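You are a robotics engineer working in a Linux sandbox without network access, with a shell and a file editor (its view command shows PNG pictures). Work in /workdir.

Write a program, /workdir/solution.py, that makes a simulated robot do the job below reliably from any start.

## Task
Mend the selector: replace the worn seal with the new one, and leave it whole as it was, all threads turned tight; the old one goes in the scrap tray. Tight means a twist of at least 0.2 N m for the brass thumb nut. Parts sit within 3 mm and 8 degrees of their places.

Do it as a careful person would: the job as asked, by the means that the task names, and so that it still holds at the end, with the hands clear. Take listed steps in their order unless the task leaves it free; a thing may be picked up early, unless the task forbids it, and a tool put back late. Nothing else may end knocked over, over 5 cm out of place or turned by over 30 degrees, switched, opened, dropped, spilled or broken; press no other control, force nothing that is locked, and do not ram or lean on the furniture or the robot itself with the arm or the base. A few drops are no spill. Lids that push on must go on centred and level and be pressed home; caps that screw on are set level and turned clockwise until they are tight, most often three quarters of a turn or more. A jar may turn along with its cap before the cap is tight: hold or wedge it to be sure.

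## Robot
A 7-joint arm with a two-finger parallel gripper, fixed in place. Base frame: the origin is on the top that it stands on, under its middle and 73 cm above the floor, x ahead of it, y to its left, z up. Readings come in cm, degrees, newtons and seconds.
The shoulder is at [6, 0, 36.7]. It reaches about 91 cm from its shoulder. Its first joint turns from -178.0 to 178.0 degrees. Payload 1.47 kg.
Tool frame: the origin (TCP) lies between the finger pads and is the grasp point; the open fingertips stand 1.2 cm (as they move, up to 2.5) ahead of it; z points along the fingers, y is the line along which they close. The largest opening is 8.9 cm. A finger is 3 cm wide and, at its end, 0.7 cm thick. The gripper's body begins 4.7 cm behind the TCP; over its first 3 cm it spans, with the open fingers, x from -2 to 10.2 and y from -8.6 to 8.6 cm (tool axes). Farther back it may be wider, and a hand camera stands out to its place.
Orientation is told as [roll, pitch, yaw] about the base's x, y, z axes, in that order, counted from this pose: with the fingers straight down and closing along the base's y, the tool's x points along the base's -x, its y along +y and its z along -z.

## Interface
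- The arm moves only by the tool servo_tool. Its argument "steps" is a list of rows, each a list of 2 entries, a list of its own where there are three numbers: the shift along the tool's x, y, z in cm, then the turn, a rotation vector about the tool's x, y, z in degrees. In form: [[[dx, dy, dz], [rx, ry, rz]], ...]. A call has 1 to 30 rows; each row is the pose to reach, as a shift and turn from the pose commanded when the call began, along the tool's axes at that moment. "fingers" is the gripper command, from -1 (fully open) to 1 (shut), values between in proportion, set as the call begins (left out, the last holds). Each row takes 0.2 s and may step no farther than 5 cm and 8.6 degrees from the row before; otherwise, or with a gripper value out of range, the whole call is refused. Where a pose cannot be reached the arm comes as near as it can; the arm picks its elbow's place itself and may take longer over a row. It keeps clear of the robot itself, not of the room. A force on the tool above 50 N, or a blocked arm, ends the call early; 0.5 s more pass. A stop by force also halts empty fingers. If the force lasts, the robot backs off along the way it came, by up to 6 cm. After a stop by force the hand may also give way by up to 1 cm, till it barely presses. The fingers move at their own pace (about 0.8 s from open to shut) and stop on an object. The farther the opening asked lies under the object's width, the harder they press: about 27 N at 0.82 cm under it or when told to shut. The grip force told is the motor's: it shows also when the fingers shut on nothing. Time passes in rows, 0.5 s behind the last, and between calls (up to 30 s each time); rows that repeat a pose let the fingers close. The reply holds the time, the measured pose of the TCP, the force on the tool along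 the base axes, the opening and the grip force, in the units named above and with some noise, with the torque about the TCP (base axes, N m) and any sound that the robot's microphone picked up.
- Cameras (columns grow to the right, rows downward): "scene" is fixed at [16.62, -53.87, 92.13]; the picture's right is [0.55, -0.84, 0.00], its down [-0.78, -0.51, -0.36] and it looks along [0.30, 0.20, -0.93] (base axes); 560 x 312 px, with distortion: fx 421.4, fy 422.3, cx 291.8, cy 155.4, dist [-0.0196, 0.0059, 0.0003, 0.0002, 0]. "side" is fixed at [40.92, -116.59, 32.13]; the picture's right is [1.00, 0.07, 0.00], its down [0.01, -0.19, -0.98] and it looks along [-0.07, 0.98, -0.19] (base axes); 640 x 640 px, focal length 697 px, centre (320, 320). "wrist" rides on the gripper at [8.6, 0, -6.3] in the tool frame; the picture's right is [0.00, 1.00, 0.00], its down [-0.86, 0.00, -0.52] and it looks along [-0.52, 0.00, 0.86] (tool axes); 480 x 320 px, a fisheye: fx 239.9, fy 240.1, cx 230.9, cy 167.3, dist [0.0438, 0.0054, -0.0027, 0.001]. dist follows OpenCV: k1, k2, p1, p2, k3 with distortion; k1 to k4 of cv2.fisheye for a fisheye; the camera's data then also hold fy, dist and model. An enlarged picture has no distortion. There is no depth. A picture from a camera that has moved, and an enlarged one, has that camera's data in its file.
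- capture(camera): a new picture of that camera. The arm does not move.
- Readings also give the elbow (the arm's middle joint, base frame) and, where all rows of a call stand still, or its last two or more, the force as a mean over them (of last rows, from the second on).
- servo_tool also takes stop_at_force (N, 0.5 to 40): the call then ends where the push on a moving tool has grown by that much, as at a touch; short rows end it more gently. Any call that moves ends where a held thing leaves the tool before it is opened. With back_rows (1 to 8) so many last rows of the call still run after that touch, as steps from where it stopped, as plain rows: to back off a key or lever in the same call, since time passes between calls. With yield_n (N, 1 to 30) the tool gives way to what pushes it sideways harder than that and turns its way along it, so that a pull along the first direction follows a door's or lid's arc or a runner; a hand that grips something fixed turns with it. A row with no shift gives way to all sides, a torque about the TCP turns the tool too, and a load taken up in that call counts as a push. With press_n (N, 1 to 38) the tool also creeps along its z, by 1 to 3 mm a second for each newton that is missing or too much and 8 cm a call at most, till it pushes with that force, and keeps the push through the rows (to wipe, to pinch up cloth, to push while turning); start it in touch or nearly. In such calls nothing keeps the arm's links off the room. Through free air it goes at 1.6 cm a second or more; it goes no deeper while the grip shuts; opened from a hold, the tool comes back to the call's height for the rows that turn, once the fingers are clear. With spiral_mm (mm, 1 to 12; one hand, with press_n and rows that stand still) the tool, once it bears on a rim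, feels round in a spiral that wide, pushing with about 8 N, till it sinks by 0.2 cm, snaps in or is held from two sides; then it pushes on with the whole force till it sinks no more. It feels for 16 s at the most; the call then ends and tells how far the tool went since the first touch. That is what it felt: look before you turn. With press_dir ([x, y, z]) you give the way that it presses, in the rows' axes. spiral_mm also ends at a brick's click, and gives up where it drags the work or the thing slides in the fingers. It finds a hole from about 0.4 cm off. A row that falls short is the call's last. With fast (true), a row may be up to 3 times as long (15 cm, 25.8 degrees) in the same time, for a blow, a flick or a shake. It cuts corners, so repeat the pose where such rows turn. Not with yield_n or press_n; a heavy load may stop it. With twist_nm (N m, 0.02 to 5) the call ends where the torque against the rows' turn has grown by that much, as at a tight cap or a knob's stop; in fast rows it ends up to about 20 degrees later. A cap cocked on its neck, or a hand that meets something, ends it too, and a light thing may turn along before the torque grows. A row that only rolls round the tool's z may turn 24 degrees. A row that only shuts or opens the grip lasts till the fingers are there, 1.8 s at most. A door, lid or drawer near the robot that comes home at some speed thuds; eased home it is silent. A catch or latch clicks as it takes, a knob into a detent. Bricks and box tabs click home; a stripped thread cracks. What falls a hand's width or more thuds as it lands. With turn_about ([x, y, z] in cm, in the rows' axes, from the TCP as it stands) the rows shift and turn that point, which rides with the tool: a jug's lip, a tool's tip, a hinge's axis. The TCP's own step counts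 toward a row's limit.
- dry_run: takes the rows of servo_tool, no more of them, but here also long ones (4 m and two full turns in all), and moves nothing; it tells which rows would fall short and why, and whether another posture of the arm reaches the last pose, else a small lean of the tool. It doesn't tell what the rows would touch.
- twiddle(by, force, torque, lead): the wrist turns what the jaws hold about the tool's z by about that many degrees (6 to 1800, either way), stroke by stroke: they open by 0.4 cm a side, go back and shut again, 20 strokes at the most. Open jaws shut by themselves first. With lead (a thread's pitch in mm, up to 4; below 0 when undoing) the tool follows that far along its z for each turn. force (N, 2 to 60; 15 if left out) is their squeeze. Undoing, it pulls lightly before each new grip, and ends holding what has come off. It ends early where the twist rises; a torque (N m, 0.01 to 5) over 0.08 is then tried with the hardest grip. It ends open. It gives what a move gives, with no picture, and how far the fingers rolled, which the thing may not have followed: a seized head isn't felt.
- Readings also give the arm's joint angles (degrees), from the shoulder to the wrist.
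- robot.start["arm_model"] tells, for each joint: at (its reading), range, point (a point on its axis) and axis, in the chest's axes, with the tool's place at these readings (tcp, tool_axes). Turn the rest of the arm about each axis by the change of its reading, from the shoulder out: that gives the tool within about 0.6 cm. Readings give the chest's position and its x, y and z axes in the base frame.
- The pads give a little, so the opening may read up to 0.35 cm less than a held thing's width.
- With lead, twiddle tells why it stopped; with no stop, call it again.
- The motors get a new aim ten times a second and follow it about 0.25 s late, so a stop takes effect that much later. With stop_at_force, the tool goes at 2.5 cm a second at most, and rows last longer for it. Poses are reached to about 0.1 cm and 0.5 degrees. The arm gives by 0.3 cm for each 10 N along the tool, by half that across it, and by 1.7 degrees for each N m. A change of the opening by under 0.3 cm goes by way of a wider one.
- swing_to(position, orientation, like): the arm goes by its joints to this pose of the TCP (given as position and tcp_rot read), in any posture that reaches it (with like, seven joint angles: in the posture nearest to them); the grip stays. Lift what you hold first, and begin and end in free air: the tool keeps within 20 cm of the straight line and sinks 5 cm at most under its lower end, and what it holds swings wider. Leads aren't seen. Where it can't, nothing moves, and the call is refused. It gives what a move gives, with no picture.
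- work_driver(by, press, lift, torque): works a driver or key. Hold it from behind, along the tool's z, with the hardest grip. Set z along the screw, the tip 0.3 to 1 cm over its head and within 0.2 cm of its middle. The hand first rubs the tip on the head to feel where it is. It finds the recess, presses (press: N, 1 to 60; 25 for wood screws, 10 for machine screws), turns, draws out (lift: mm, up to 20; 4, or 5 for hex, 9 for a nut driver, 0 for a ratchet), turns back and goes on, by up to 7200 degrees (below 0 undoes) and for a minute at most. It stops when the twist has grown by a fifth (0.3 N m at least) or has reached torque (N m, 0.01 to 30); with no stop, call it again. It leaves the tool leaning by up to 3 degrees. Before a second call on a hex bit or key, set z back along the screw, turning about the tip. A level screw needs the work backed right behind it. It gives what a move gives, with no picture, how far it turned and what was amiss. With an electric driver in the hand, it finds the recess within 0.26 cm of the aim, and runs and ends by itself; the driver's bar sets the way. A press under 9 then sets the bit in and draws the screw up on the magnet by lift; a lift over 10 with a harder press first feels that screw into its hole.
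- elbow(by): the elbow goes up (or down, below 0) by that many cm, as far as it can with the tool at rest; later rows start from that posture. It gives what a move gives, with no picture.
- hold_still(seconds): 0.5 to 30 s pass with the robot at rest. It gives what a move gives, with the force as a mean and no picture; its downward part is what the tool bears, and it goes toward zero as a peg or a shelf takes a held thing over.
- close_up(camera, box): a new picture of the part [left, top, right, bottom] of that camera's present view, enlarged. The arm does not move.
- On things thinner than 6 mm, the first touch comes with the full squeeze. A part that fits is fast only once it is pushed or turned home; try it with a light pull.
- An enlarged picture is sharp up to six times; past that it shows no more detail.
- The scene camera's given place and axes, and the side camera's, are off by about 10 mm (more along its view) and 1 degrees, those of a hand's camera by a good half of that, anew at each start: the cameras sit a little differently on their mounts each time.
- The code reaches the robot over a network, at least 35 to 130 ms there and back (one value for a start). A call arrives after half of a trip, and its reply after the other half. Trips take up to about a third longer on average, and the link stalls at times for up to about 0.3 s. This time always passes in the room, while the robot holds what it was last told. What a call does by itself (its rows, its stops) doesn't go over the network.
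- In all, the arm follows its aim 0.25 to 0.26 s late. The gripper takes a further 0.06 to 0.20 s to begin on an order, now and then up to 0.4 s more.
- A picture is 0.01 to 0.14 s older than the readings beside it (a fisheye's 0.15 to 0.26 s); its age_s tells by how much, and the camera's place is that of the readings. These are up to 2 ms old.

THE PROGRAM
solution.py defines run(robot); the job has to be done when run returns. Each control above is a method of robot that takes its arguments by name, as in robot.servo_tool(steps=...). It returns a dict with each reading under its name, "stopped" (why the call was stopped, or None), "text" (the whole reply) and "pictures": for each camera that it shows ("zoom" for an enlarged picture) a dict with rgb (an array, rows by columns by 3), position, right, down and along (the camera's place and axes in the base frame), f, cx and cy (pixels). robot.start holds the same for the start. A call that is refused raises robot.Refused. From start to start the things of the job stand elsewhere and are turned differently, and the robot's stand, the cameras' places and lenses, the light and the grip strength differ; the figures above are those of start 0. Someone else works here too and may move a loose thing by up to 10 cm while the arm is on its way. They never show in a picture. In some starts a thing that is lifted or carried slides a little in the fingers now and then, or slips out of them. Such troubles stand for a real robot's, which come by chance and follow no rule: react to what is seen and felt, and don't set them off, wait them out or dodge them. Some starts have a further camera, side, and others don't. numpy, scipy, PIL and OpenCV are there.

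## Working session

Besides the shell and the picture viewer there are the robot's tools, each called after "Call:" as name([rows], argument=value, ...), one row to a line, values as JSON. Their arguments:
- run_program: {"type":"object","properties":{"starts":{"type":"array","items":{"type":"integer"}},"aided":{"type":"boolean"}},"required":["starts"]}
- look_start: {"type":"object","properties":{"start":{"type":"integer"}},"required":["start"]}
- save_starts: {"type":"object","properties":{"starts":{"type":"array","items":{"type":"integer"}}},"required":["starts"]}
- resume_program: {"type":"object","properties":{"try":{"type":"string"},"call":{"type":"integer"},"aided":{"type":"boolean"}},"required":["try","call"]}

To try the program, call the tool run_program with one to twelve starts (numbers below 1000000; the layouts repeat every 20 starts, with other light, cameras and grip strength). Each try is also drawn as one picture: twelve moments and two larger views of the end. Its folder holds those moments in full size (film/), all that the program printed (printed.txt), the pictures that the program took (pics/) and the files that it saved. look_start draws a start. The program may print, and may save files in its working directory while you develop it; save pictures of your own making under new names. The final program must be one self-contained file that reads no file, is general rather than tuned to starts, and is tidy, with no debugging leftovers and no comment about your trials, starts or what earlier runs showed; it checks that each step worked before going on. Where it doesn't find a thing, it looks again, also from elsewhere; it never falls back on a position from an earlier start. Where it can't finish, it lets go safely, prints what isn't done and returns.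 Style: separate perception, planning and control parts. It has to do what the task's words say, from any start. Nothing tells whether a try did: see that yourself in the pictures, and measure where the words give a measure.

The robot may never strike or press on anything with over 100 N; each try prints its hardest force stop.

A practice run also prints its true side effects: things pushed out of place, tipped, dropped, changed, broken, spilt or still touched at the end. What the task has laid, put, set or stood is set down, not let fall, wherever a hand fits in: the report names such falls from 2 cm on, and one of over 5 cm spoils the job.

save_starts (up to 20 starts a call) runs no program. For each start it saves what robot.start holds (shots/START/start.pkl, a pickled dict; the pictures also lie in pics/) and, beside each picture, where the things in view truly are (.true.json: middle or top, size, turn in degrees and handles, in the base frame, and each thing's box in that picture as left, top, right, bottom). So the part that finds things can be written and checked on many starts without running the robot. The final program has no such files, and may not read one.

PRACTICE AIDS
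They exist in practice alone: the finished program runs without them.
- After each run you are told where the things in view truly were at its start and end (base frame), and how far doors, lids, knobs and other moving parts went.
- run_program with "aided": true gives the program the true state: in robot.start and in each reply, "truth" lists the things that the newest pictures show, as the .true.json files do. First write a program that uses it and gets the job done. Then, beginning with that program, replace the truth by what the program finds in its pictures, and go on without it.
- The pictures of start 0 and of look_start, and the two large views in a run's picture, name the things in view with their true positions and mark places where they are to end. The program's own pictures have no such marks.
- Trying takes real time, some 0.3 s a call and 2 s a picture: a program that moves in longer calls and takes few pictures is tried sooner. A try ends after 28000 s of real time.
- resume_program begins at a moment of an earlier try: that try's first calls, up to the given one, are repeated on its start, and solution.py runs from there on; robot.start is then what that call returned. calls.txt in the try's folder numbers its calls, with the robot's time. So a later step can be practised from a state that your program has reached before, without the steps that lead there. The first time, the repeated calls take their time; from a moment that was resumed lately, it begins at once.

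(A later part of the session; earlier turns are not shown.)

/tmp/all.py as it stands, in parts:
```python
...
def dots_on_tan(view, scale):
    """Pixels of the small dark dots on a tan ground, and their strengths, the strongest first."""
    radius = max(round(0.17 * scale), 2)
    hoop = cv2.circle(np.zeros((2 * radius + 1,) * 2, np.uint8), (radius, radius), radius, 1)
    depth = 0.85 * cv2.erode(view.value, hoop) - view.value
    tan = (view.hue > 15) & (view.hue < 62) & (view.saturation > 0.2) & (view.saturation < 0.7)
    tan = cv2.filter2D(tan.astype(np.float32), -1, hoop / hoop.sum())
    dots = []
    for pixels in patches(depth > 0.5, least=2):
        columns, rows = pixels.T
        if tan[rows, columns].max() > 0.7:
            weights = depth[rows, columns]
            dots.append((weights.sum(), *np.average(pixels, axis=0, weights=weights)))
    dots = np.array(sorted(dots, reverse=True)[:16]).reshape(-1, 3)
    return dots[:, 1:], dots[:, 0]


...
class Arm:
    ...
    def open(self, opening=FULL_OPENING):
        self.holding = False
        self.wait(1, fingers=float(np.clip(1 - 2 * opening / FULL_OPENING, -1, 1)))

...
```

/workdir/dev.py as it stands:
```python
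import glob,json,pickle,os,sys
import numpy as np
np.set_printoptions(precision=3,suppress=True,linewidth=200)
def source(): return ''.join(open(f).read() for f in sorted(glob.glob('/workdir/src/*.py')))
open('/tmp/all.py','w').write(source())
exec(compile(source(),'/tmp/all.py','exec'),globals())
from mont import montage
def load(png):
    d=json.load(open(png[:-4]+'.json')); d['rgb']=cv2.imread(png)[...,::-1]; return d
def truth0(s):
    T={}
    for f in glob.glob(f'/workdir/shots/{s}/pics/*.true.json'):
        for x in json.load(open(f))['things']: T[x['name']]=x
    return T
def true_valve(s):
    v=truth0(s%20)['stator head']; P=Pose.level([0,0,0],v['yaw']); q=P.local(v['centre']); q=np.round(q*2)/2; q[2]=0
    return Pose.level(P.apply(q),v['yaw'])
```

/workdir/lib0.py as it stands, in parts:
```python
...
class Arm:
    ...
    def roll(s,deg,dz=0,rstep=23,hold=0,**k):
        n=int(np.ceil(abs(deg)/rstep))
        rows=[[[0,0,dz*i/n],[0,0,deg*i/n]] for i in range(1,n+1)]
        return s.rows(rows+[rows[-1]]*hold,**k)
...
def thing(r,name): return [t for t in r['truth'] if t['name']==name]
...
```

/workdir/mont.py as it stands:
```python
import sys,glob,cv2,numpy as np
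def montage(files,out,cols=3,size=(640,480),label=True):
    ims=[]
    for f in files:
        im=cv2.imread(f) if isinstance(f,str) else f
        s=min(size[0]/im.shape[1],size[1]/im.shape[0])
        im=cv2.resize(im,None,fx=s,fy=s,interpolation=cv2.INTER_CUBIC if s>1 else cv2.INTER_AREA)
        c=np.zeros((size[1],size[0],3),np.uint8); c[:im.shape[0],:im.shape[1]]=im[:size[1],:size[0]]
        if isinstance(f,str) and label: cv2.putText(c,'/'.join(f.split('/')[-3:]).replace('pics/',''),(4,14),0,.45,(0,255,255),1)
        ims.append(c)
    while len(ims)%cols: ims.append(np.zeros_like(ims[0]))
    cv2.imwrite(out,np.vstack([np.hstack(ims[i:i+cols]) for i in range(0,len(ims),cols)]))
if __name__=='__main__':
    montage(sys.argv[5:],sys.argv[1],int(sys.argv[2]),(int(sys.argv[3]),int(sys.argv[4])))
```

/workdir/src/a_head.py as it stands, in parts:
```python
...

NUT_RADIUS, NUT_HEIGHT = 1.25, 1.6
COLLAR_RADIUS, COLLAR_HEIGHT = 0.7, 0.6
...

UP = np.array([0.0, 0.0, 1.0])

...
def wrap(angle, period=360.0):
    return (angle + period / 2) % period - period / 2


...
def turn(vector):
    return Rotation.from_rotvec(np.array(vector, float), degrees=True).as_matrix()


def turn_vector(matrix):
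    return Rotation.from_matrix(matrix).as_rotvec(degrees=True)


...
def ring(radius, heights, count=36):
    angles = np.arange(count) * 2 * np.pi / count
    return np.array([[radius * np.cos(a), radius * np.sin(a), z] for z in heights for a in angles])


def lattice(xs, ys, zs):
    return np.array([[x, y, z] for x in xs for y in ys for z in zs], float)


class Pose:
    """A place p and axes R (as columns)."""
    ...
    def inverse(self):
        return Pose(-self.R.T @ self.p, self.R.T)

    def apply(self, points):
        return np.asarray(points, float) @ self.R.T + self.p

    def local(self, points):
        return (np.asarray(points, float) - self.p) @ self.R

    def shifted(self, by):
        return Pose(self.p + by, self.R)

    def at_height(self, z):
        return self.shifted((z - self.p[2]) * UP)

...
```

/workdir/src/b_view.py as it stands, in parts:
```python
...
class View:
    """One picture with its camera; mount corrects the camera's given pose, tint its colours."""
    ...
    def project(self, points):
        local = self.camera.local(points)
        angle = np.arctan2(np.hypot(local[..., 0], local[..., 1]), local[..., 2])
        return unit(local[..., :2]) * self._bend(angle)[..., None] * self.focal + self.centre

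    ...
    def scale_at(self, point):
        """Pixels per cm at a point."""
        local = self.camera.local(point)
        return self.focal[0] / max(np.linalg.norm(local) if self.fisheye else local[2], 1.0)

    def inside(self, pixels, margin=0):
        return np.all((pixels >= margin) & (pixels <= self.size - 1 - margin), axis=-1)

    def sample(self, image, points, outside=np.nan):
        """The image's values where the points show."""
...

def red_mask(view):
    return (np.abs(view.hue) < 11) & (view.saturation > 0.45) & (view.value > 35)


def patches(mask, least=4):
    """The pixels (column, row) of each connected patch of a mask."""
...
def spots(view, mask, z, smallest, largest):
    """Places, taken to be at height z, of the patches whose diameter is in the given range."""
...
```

View /workdir/v/m1.png

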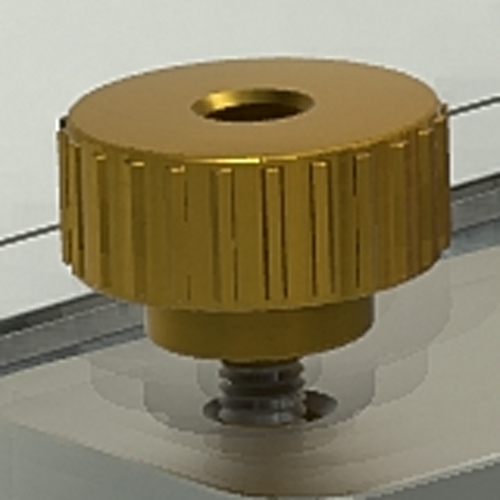

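```bash
cd /workdir && python3 - <<'E'
s=open('src/a_head.py').read()
a=s.index('NUT_RADIUS, NUT_HEIGHT'); b=s.index('UP = np.array')
s=s[:a]+'''NUT_RADIUS, NUT_HEIGHT = 1.32, 1.6
COLLAR_RADIUS, COLLAR_HEIGHT = 0.78, 0.5
SEAL_RADIUS, SEAL_HEIGHT = 1.6, 1.2
GROOVE_LENGTH, GROOVE_OFFSET = 1.12, 1.05
PLATE_SIZE = (14.4, 4.0, 0.8)
BOSS_RADIUS, STATOR_HEIGHT, PORT_CIRCLE = 1.8, 3.0, 1.1
TRAY_SIZE, TRAY_WALL, TRAY_FLOOR = (11.0, 9.0, 2.8), 0.5, 0.4

'''+s[b:]
open('src/a_head.py','w').write(s)
E
cat > src/c_fit.py <<'E'
def disc(diameter):
    size = 2 * int(diameter / 2) + 1
    return cv2.getStructuringElement(cv2.MORPH_ELLIPSE, (size, size))


def counterclockwise(pixels):
    spokes = pixels - pixels.mean(axis=0)
    return pixels[np.argsort(-np.arctan2(spokes[:, 1], spokes[:, 0]))]


def outline(view, mask, point, diameter, count=100):
    """Rim pixels of the patch of about this diameter that shows nearest to a point, or None."""
    scale, middle = view.scale_at(point), view.project(point)
    mask = cv2.morphologyEx(mask.astype(np.uint8), cv2.MORPH_CLOSE, disc(0.12 * scale))
    mask = ndimage.binary_fill_holes(mask).astype(np.uint8)
    mask = cv2.morphologyEx(mask, cv2.MORPH_OPEN, disc(0.25 * scale))
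    rims = [rim[:, 0] for rim in cv2.findContours(mask, cv2.RETR_EXTERNAL, cv2.CHAIN_APPROX_NONE)[0]
            if 0.15 < cv2.contourArea(rim) / (diameter * scale) ** 2 < 3.0]
    if not rims:
        return None
    rim = min(rims, key=lambda rim: np.linalg.norm(rim.mean(axis=0) - middle))
    rim = rim[view.inside(rim, 2)]
    if len(rim) < 30:
        return None
    return rim[np.linspace(0, len(rim) - 1, count).astype(int)].astype(float)


def groove_ends(view, point):
    """Pixels of the four ends of the two grooves in a seal's face, or None."""
    scale = view.scale_at(point)
    dark = view.grey < 0.67 * cv2.morphologyEx(view.grey, cv2.MORPH_CLOSE, disc(0.3 * scale))
    streaks = []
    for pixels in patches(dark, least=0.04 * scale ** 2):
        spread, axes = np.linalg.eigh(np.cov(pixels.T))
        half = np.sqrt(3 * spread[1]) * axes[:, 1]
        if 0.2 < np.linalg.norm(half) / scale < 0.85:
            streaks.append((pixels, pixels.mean(axis=0), half))
    rated = []
    for (first, a, half_a), (second, b, half_b) in combinations(streaks, 2):
        along = (half_a + np.copysign(1, half_a @ half_b) * half_b) / GROOVE_LENGTH
        axes = np.array([along, (a - b) / (2 * GROOVE_OFFSET)])
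        if 0.3 < abs(np.linalg.det(axes)) / scale ** 2 < 1.6:
            flat = (np.vstack([first, second]) - (a + b) / 2) @ np.linalg.inv(axes)
            on_circle = np.mean(np.abs(np.linalg.norm(flat, axis=1) - PORT_CIRCLE) < 0.085)
            rated.append((on_circle, np.array([a + half_a, a - half_a, b + half_b, b - half_b])))
    on_circle, ends = max(rated, key=lambda entry: entry[0], default=(0, None))
    return counterclockwise(ends) if on_circle > 0.9 else None


def dots_on_tan(view, scale):
    """Pixels of the small dark dots on a tan ground, and their strengths, the strongest first."""
    radius = max(round(0.17 * scale), 2)
    hoop = cv2.circle(np.zeros((2 * radius + 1,) * 2, np.uint8), (radius, radius), radius, 1)
    depth = 0.85 * cv2.erode(view.value, hoop) - view.value
    tan = (view.hue > 15) & (view.hue < 62) & (view.saturation > 0.2) & (view.saturation < 0.7)
    tan = cv2.filter2D(tan.astype(np.float32), -1, hoop / hoop.sum())
    dots = []
    for pixels in patches(depth > 0.5, least=2):
        columns, rows = pixels.T
        if tan[rows, columns].max() > 0.7:
            weights = depth[rows, columns]
            dots.append((weights.sum(), *np.average(pixels, axis=0, weights=weights)))
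    dots = np.array(sorted(dots, reverse=True)[:16]).reshape(-1, 3)
    return dots[:, 1:], dots[:, 0]


def port_bores(view, point):
    """Pixels of the stator's six port bores, or None."""
    scale = view.scale_at(point)
    dots, strengths = dots_on_tan(view, scale)
    hexagons = []
    for three in map(list, combinations(range(len(dots)), 3)):
        middle = dots[three].mean(axis=0)
        spokes = dots[three] - middle
        if 0.7 < np.linalg.norm(spokes, axis=1).max() / (PORT_CIRCLE * scale) < 1.5:
            gaps = np.linalg.norm((middle - spokes)[:, None] - dots, axis=2)
            six = list({*three, *gaps.argmin(axis=1)})
            if len(six) == 6 and gaps.min(axis=1).max() < 0.22 * scale:
                hexagons.append(six)
    if not hexagons:
        return None
    return counterclockwise(dots[max(hexagons, key=lambda six: strengths[six].sum())])


@dataclass
class Marks:
    """Pixels that show a ring of known points of a part, from any one of them on."""
    view: View
    pixels: np.ndarray
    points: np.ndarray

    @property
    def landmark(self):
        return self.points.mean(axis=0)

    def errors(self, pose):
        shown = self.view.project(pose.apply(self.points))
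        gaps = (np.roll(self.pixels, k, axis=0) - shown for k in range(len(shown)))
        return min(gaps, key=np.linalg.norm).ravel() / self.view.scale_at(pose.p)


@dataclass
class Silhouette:
    """Pixels on the outline of a part that is made of convex solids, given by their corners."""
    view: View
    pixels: np.ndarray
    solids: list
    COMPASS = ring(1.0, [0], 72)[:, :2].T

    @property
    def landmark(self):
        return self.solids[0].mean(axis=0)

    def errors(self, pose):
        reach = self.pixels @ self.COMPASS
        bounds = [(self.view.project(pose.apply(solid)) @ self.COMPASS).max(axis=0) for solid in self.solids]
        return np.min([(reach - bound).max(axis=1) for bound in bounds], axis=0) / self.view.scale_at(pose.p)


def triangulate(sightings):
    """The point nearest to the rays through the sightings' middles."""
    rays = [sighting.view.rays(sighting.pixels.mean(axis=0)) for sighting in sightings]
    across = [np.eye(3) - np.outer(ray, ray) for ray in rays]
    origins = [matrix @ sighting.view.camera.p for matrix, sighting in zip(across, sightings)]
    return np.linalg.lstsq(np.vstack(across), np.concatenate(origins), rcond=None)[0]


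def misfit(sightings, pose):
    """The typical error (cm) of a pose in the sighting that agrees least with it."""
    return max(np.minimum(np.abs(sighting.errors(pose)), 0.2).mean() for sighting in sightings)


def fit(sightings, guess, shifts, turns=()):
    """Shifts and turns a pose along the given directions till it agrees best with the sightings."""
    shifts, turns = np.reshape(shifts, (-1, 3)), np.reshape(turns, (-1, 3))
    pivot = guess.apply(sightings[0].landmark)

    def pose(x):
        turned = guess.turned(np.degrees(x[len(shifts):] - 1) @ turns, pivot)
        return turned.shifted((x[:len(shifts)] - 1) @ shifts)

    def errors(x):
        trial = pose(x)
        return np.concatenate([sighting.errors(trial) for sighting in sightings])

    x = np.ones(len(shifts) + len(turns))
    for scale in (0.15, 0.02):
        x = least_squares(errors, x, loss="cauchy", f_scale=scale, diff_step=1e-3,
                          xtol=2e-4, ftol=1e-4, max_nfev=25).x
    return pose(x)


def best_fit(sightings, guesses, shifts, turns=(), tries=2):
    def roughly(pose):
        return sum(np.abs(sighting.errors(pose)).mean() for sighting in sightings)

    fits = [fit(sightings, guess, shifts, turns) for guess in sorted(guesses, key=roughly)[:tries]]
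    return min(fits, key=lambda pose: misfit(sightings, pose))


def calibrate(sightings, stator):
    """From sightings of the seated stator: the wrist camera's mount and the stator's pose."""
    def poses(x):
        return Pose(x[:3], turn(x[3:6])), Pose.level(stator.p + [x[6], x[7], 0], stator.yaw + x[8])

    def errors(x):
        mount, pose = poses(x)
        for sighting in sightings:
            sighting.view.camera = sighting.view.given @ mount
        return np.concatenate([sighting.errors(pose) for sighting in sightings] + [0.005 * x[:6]])

    x = np.zeros(9)
    for scale in (0.3, 0.02):
        x = least_squares(errors, x, loss="cauchy", f_scale=scale).x
    return poses(x)


E
cat > src/d_parts.py <<'E'
FLAT, FREE = np.eye(3)[:2], np.eye(3)


def slab(size, corner):
    """Corners of a box that stands on the origin and whose upright edges are rounded."""
    rounding = ring(corner, [0, size[2]], 20) @ turn(9 * UP)
    return rounding + np.sign(rounding) * [size[0] / 2 - corner, size[1] / 2 - corner, 0]


class Part:
    """A loose thing: its shape, how it shows in a picture, and where it was last seen."""
    size, solids, mask = None, None, None
    round = True
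    grip_level = 0.25       # of the fingertips over the underside
    tolerance = 0.055       # the largest misfit of a true sighting

    def __init__(self, name, pose=None):
        self.name, self.pose = name, pose

    @property
    def middle(self):
        return self.pose.apply(self.size[2] / 2 * UP)

    @property
    def points(self):
        return np.vstack(self.solids)

    def glimpses(self, view, z):
        """Places over the height z where a wide picture may show the thing."""
        return spots(view, self.mask(view), z + self.size[2] / 2, 0.55 * self.size[1], 1.6 * self.size[0])

    def sight(self, view, point):
        rim = outline(view, self.mask(view), point, self.size[1])
        return None if rim is None else Silhouette(view, rim, self.solids)

    def locate(self, sightings, ground):
        """The pose that sightings from several sides show, or None; ground(point) is what bears it."""
        point, landmark = triangulate(sightings), sightings[0].landmark
        level = ground(point)
        yaws = range(0, 180, 20) if any(isinstance(seen, Marks) for seen in sightings) else [0]

        def guesses(tilts):
            axes = [turn(tilt) @ turn(yaw * UP) for tilt in tilts for yaw in yaws]
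            return [Pose(point - R @ landmark, R) for R in axes]

        def holds(pose):
            return (misfit(sightings, pose) < self.tolerance
                    and pose.apply(self.points)[:, 2].min() > level - 0.25)

        upright = best_fit(sightings, guesses([0 * UP]), FREE, UP)
        if holds(upright) and upright.p[2] < level + 0.2:
            return fit(sightings, upright.at_height(level), FLAT, UP)
        poses = [fit(sightings, upright, FREE, FREE)]
        for tilt in (45, 90, 135, 175):
            poses.append(best_fit(sightings, guesses(ring(tilt, [0], 12)), FREE, FREE))
        return min(filter(holds, poses), key=lambda pose: misfit(sightings, pose), default=None)


class Nut(Part):
    size = (2 * NUT_RADIUS, 2 * NUT_RADIUS, NUT_HEIGHT)
    solids = [ring(NUT_RADIUS, [COLLAR_HEIGHT, NUT_HEIGHT]), ring(COLLAR_RADIUS, [0, COLLAR_HEIGHT], 18)]
    mask = staticmethod(brass_mask)
    grip_level = 0.3


class WornSeal(Part):
    size = (2 * SEAL_RADIUS, 2 * SEAL_RADIUS, SEAL_HEIGHT)
    solids = [ring(SEAL_RADIUS, [0, SEAL_HEIGHT])]
    mask = staticmethod(brown_mask)


class NewSeal(WornSeal):
    mask = staticmethod(cream_mask)
    GROOVES = np.array([[x * GROOVE_LENGTH / 2, y * GROOVE_OFFSET, SEAL_HEIGHT]
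                        for x, y in ((1, 1), (-1, 1), (-1, -1), (1, -1))])

    def sight(self, view, point):
        ends = groove_ends(view, point)
        return super().sight(view, point) if ends is None else Marks(view, ends, self.GROOVES)


class Stator(Part):
    size = (*PLATE_SIZE[:2], STATOR_HEIGHT)
    solids = [lattice(np.linspace(-0.5, 0.5, 13), (-0.5, 0, 0.5), (0, 1)) * PLATE_SIZE,
              ring(BOSS_RADIUS, [STATOR_HEIGHT], 8)]
    round = False
    grip_level = 0.0
    tolerance = 0.03
    PORTS = ring(PORT_CIRCLE, [STATOR_HEIGHT], 6)

    def glimpses(self, view, z):
        tan = (view.hue > 20) & (view.hue < 50) & (view.saturation > 0.25) & (view.saturation < 0.6)
        merged = cv2.dilate(tan.astype(np.uint8), disc(view.focal[0] / (view.camera.p[2] - z)))
        return spots(view, merged, z + STATOR_HEIGHT, 2.2, 5.0)

    def sight(self, view, point):
        bores = port_bores(view, point + STATOR_HEIGHT / 2 * UP)
        return None if bores is None else Marks(view, bores, self.PORTS)

    def locate(self, sightings, ground):
        """The ports repeat every 60 degrees; the plate's long edges tell which way it lies."""
        pose = super().locate(sightings, ground)
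        if pose is None:
            return None
        along = np.concatenate([np.linspace(-6, -3, 8), np.linspace(3, 6, 8)])
        across = np.linspace(-0.15, 0.15, 7) + PLATE_SIZE[1] / 2

        def edge_contrast(trial):
            strips = [seen.view.sample(seen.view.grey, trial.apply(lattice(along, side * across, [PLATE_SIZE[2]])))
                      for seen in sightings for side in (-1, 1)]
            steps = np.ptp(np.reshape(strips, (-1, len(across))), axis=1)
            return np.median(np.append(steps[np.isfinite(steps)], 0))

        pose = max((pose @ Pose.level(0 * UP, yaw) for yaw in (0, 60, 120)), key=edge_contrast)
        return pose if pose.R[:, 0] @ self.pose.R[:, 0] > 0 else pose @ Pose.level(0 * UP, 180)


class Tray(Part):
    size = TRAY_SIZE
    solids = [slab(TRAY_SIZE, 1.0)]
    mask = staticmethod(red_mask)
    round = False
    tolerance = 0.15

    def find(self, view):
        """The tray's pose in one wide picture and the misfit, or None."""
        found = []
        for place in self.glimpses(view, 0):
            seen = self.sight(view, place)
            if seen is not None:
                guesses = [Pose.level(place * [1, 1, 0], yaw) for yaw in range(0, 180, 15)]
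                pose = best_fit([seen], guesses, FLAT, UP, tries=4)
                found.append((pose, misfit([seen], pose)))
        found = [entry for entry in found if entry[1] < self.tolerance]
        return min(found, key=lambda entry: entry[1], default=None)


E
python3 - <<'E'
s=open('/workdir/src/b_view.py').read()
s=s.replace('''def red_mask(view):''','''def cream_mask(view):
    tinged = (view.hue > 15) & (view.hue < 70) & (view.saturation > 0.085) & (view.saturation < 0.36)
    return (tinged & (view.value > 60)) | (np.min(view.picture["rgb"], axis=2) > 232)


def red_mask(view):''')
s+='''def surroundings(valve):
    """Points round the valve, most of which are bare table."""
    return valve.apply(np.vstack([ring(radius, [0]) for radius in (11, 14, 17)]))


def table_tint(views, valve):
    colours = [view.sample((view.smooth + 1) / (view.grey[..., None] + 1), surroundings(valve))
               for view in views]
    return np.nanmedian(np.vstack(colours), axis=0)


def table_mask(view, valve):
    """The even, colourless surface that spreads from round the valve."""
    slope = np.hypot(*np.gradient(np.log(view.grey + 8)))
    labels, _ = ndimage.label(ndimage.binary_opening((view.saturation < 0.045) & (slope < 0.03)))
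    seeds = surroundings(valve)
    light = view.sample(view.grey, seeds, 0)
    counts = np.bincount(view.sample(labels, seeds[light >= 0.7 * np.median(light)], 0).astype(int))
    return np.isin(labels, np.flatnonzero(counts[1:] >= 5) + 1)


'''
open('/workdir/src/b_view.py','w').write(s)
E
cat > t2.py <<'E'
from dev import *
import time
R=pickle.load(open('cal.pkl','rb')); ims=[]
for s,log,T,m,p,tint in R:
    m=Pose(*m); valve=Pose(*p).at_height(0); T={t['name']:t for t in T}; c=np.array(T['new seal']['centre']); off=valve.p-true_valve(s).p
    V=[View(l[1],m,tint) for l in log if l[0]=='seal']; seal=NewSeal('s'); t=time.time()
    S=[seal.sight(v,c) for v in V]; P=seal.locate(S,lambda p:0); t=time.time()-t
    S2=[Part.sight(seal,v,c) for v in V]; P2=seal.locate(S2,lambda p:0); F=fit(S[:1],P,FREE,FREE)
    print(s,[type(x).__name__ for x in S],(P.p-c-off)[:2],round(wrap(P.yaw-T['new seal']['yaw'],180),2),round(misfit(S,P),4),'sil',P2.p-P.p,round(misfit(S2,P2),3),'one',F.p-P.p,round(F.tilt,1),round(t,2))
    W=[View(l[1],m,tint) for l in log[:3]]; tr=Tray('t')
    print('    tray',[(valve.local(x[0].p)[:2].round(1).tolist(),round(wrap(x[0].yaw-valve.yaw,180)),round(float(x[1]),3)) if x else None for x in map(tr.find,W)])
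    G=valve.apply(np.dstack([*np.meshgrid(np.arange(-45,45,.5),np.arange(45,-45,-.5)),np.zeros((180,180))]))
    ims.append((np.dstack([v.sample(table_mask(v,valve),G,0) for v in W])*255).astype(np.uint8))
montage(ims,'v/m1.png',4,(360,360))
E
python3 t2.py
```

```text
2 ['Marks', 'Marks'] [ 0.029 -0.022] -0.39 0.0113 sil [0.001 0.006 0.   ] 0.014 one [ 0.075 -0.038  0.224] 0.8 0.04
    tray [None, ([15.1, 8.1], -4, 0.077), ([14.5, 7.9], -6, 0.125)]Traceback (most recent call last):
  File "/workdir/t2.py", line 9, in <module>
    print(s,[type(x).__name__ for x in S],(P.p-c-off)[:2],round(wrap(P.yaw-T['new seal']['yaw'],180),2),round(misfit(S,P),4),'sil',P2.p-P.p,round(misfit(S2,P2),3),'one',F.p-P.p,round(F.tilt,1),round(t,2))
                                                                                                                                   ^^^^
AttributeError: 'NoneType' object has no attribute 'p'
```

View /workdir/v/m1.png

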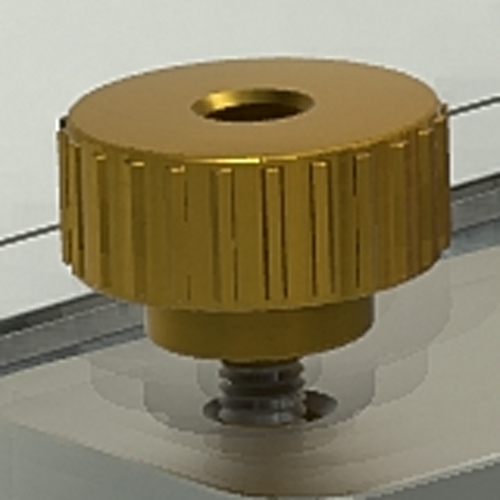

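```bash
cd /workdir && sed -i 's/(np.min(view.picture\["rgb"\], axis=2) > 232)/(np.max(view.picture["rgb"], axis=2) > 246)/' src/b_view.py && sed -i "s/'sil',P2.p-P.p,round(misfit(S2,P2),3)/'sil',P2 and (P2.p-P.p,round(misfit(S2,P2),3)),np.abs(P.local(V[1].on_level(S[1].pixels,1.2))).mean(0)[:2]/" t2.py && python3 t2.py
```

```text
2 ['Marks', 'Marks'] [ 0.029 -0.022] -0.39 0.0113 sil (array([0.001, 0.006, 0.   ]), np.float64(0.014)) [0.565 1.058] one [ 0.075 -0.038  0.224] 0.8 0.04
    tray [None, ([15.1, 8.1], -4, 0.077), ([14.5, 7.9], -6, 0.125)]
5 ['Marks', 'Marks'] [0.027 0.065] -0.07 0.0056 sil (array([0.013, 0.011, 0.   ]), np.float64(0.02)) [0.559 1.055] one [ 0.048 -0.028  0.091] 0.9 0.04
    tray [([23.9, -2.8], 3, 0.131), None, ([23.7, -2.9], 1, 0.14)]
10 ['Marks', 'Marks'] [0.004 0.004] -0.45 0.0274 sil (array([0.001, 0.013, 0.   ]), np.float64(0.027)) [0.56  1.054] one [ 0.014  0.042 -0.005] 0.6 0.04
    tray [([20.5, 10.4], -2, 0.149), None, ([21.8, 10.7], -4, 0.126)]
20 ['Marks', 'Marks'] [ 0.173 -0.19 ] -0.07 0.0113 sil (array([-0.022,  0.06 ,  0.925]), np.float64(0.012)) [0.562 1.057] one [-0.135  0.127 -0.322] 0.6 0.21
    tray [([15.9, -3.5], 37, 0.13), ([16.4, -4.3], -51, 0.148), ([15.2, -3.1], 38, 0.135)]
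33 ['Marks', 'Marks'] [-0.026 -0.042] 0.42 0.0109 sil (array([0.009, 0.008, 0.   ]), np.float64(0.014)) [0.557 1.055] one [-0.062  0.031 -0.107] 1.4 0.04
    tray [([16.5, -3.4], 85, 0.127), ([16.4, -3.2], 85, 0.073), None]
36 ['Marks', 'Marks'] [-0.1    0.005] 0.37 0.0134 sil (array([-0.011,  0.005, -0.   ]), np.float64(0.028)) [0.562 1.05 ] one [ 0.02  -0.013  0.04 ] 0.6 0.03
    tray [([20.2, -2.7], 35, 0.128), None, None]
4 ['Marks', 'Marks'] [0.009 0.033] -0.01 0.0089 sil (array([-0.003,  0.004,  0.   ]), np.float64(0.015)) [0.56  1.055] one [ 0.015 -0.021  0.072] 0.1 0.03
    tray [([16.8, -1.0], -88, 0.136), None, None]
8 ['Marks', 'Marks'] [-0.031  0.039] 0.31 0.0078 sil (array([0.005, 0.001, 0.   ]), np.float64(0.019)) [0.563 1.054] one [-0.002 -0.033  0.104] 0.2 0.03
    tray [([19.4, -9.1], 4, 0.136), ([19.0, -9.3], 3, 0.077), None]
```

View /workdir/v/m1.png

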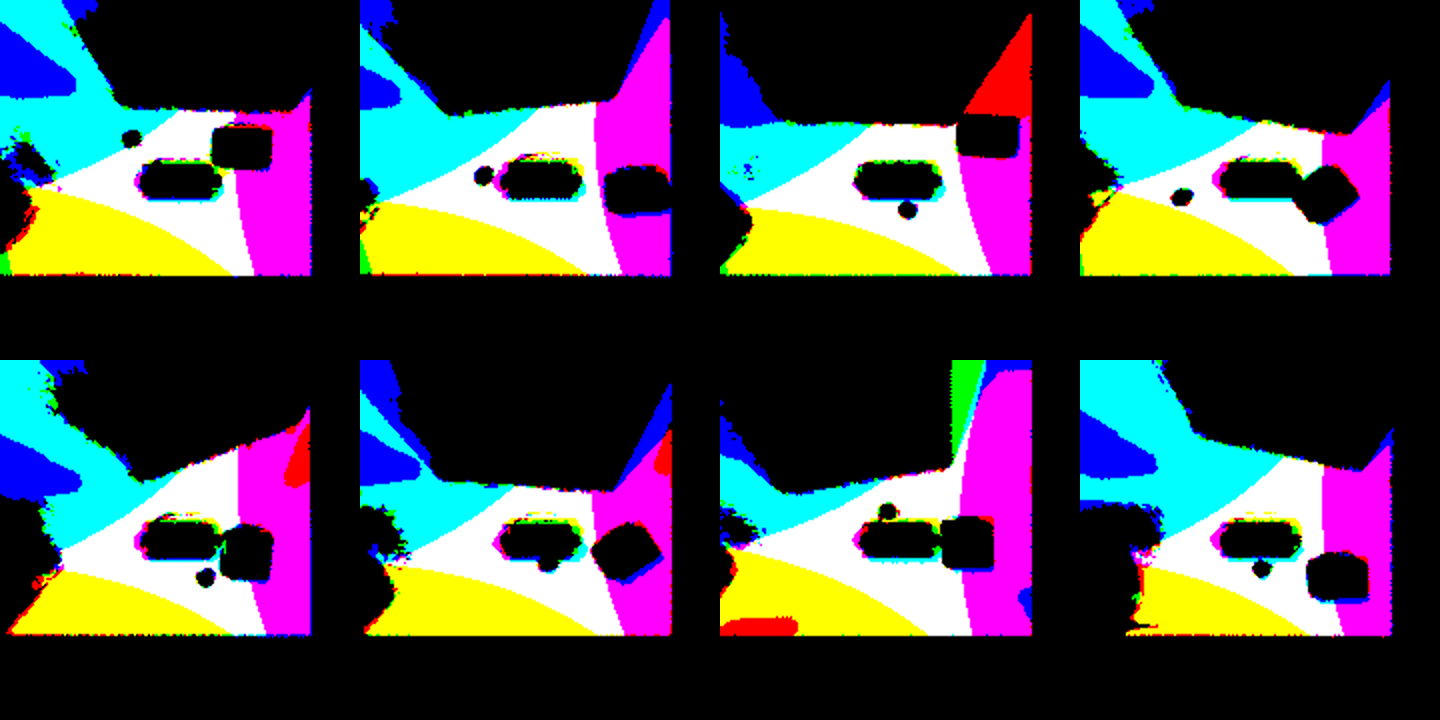

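```bash
cd /workdir && sed -i 's/GROOVE_OFFSET = 1.12, 1.05/GROOVE_OFFSET = 1.12, 1.055/' src/a_head.py && cat > t1.py <<'E'
from dev import *
R=pickle.load(open('cal.pkl','rb')); ims=[]
for s,log,T,m,p,tint in R:
    m=Pose(*m); valve=Pose(*p).at_height(0); T={t['name']:t for t in T}; c=np.array(T['new seal']['centre']); off=valve.p-true_valve(s).p
    L=[l for l in log if l[0]=='seal']; V=[View(l[1],m,tint) for l in L]; seal=NewSeal('s')
    S=[seal.sight(v,c) for v in V]; P=best_fit(S,[Pose.level(c-.6*UP,y) for y in range(0,180,20)],FREE,UP)
    print(s,valve.local(c)[:2].round(),P.p-c+.6*UP,'off',off[:2],round(misfit(S,P),4),[round(fit([x],P,FREE,UP).p[2],2) for x in S],[ (turn_vector((Pose(*l[2]).inverse()@View(l[1]).given).R)-turn_vector((Pose(*log[0][2]).inverse()@View(log[0][1]).given).R)).round(2).tolist() for l in log if l[0]=='wide'][1:], l[1].get('age_s') if 0 else '')
    W=[View(l[1],m,tint) for l in log[:3]]; tr=Tray('t'); Tray.tolerance=1
    P=min(filter(None,map(tr.find,W)),key=lambda e:e[1])[0]; S=[tr.sight(v,P.p) for v in (W[0],W[2])]
    def err(x):
        for q in S: q.solids=[slab((x[3],x[4],x[5]),x[6])]
        return np.concatenate([q.errors(Pose.level([x[0],x[1],0],x[2])) for q in S])
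    r=least_squares(err,[*P.p[:2],P.yaw,11,9,2.8,1],loss='cauchy',f_scale=.1); print('      tray',r.x[3:],np.abs(r.fun).mean().round(3))
print([k for k in L[0][1]], T.keys())
E
python3 t1.py
```

```text
2 [-12.  10.] [0.077 0.074 0.059] off [0.038 0.1  ] 0.0069 [np.float64(0.09), np.float64(0.09)] [[0.07, 0.03, -0.02], [0.09, 0.05, -0.08], [0.09, -0.02, -0.03]] 
      tray [10.705  8.667  2.136  0.779] 0.082
5 [-14.   1.] [ 0.036 -0.033  0.004] off [ 0.009 -0.097] 0.0056 [np.float64(-0.0), np.float64(-0.01)] [[0.14, -0.0, -0.0], [0.03, 0.11, 0.03], [0.1, -0.01, -0.03]] 
      tray [10.443  8.594  2.352  0.494] 0.095
10 [ 2. -7.] [ 0.119 -0.052  0.033] off [ 0.109 -0.051] 0.025 [np.float64(-0.02), np.float64(-0.02)] [[0.01, 0.03, 0.01], [-0.02, 0.03, -0.03], [-0.01, 0.0, -0.02]] 
      tray [11.104  8.697  1.558  1.021] 0.092
20 [-20.  -4.] [ 0.039 -0.096  0.386] off [-0.097  0.042] 0.0156 [np.float64(0.0), np.float64(0.05)] [[-0.03, -0.15, -0.07], [0.18, -0.04, -0.05], [0.0, -0.2, -0.05]] 
      tray [11.015  8.786  1.71   1.059] 0.061
33 [ 6. -9.] [0.073 0.031 0.068] off [0.087 0.082] 0.0064 [np.float64(-0.09), np.float64(-0.02)] [[0.06, 0.08, -0.03], [-0.03, 0.04, -0.05], [0.02, 0.03, -0.1]] 
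      tray [10.841  8.906  1.66   1.018] 0.064
36 [ 2. -6.] [-0.129 -0.071 -0.075] off [-0.018 -0.085] 0.0071 [np.float64(-0.03), np.float64(-0.07)] [[0.13, 0.03, 0.02], [0.15, 0.09, 0.07], [0.21, 0.03, -0.02]] 
      tray [10.397  8.245  2.654  0.469] 0.09
4 [-3.  7.] [-0.053  0.064  0.035] off [-0.068  0.036] 0.0063 [np.float64(-0.0), np.float64(0.0)] [[0.21, 0.22, 0.04], [-0.02, 0.23, 0.04], [0.17, 0.19, 0.02]] 
      tray [10.561  8.312  2.603  0.774] 0.056
8 [ 1. -7.] [0.006 0.156 0.046] off [0.038 0.127] 0.0036 [np.float64(0.02), np.float64(0.02)] [[0.06, 0.1, 0.04], [0.04, 0.11, 0.04], [0.07, 0.11, -0.04]] 
      tray [10.538  8.569  2.568  0.998] 0.127
['position', 'right', 'down', 'along', 'f', 'cx', 'cy', 'age_s', 'rgb'] dict_keys(['new seal', 'stator head', 'brass thumb nut', 'worn seal', 'scrap tray', 'leaflet'])
```

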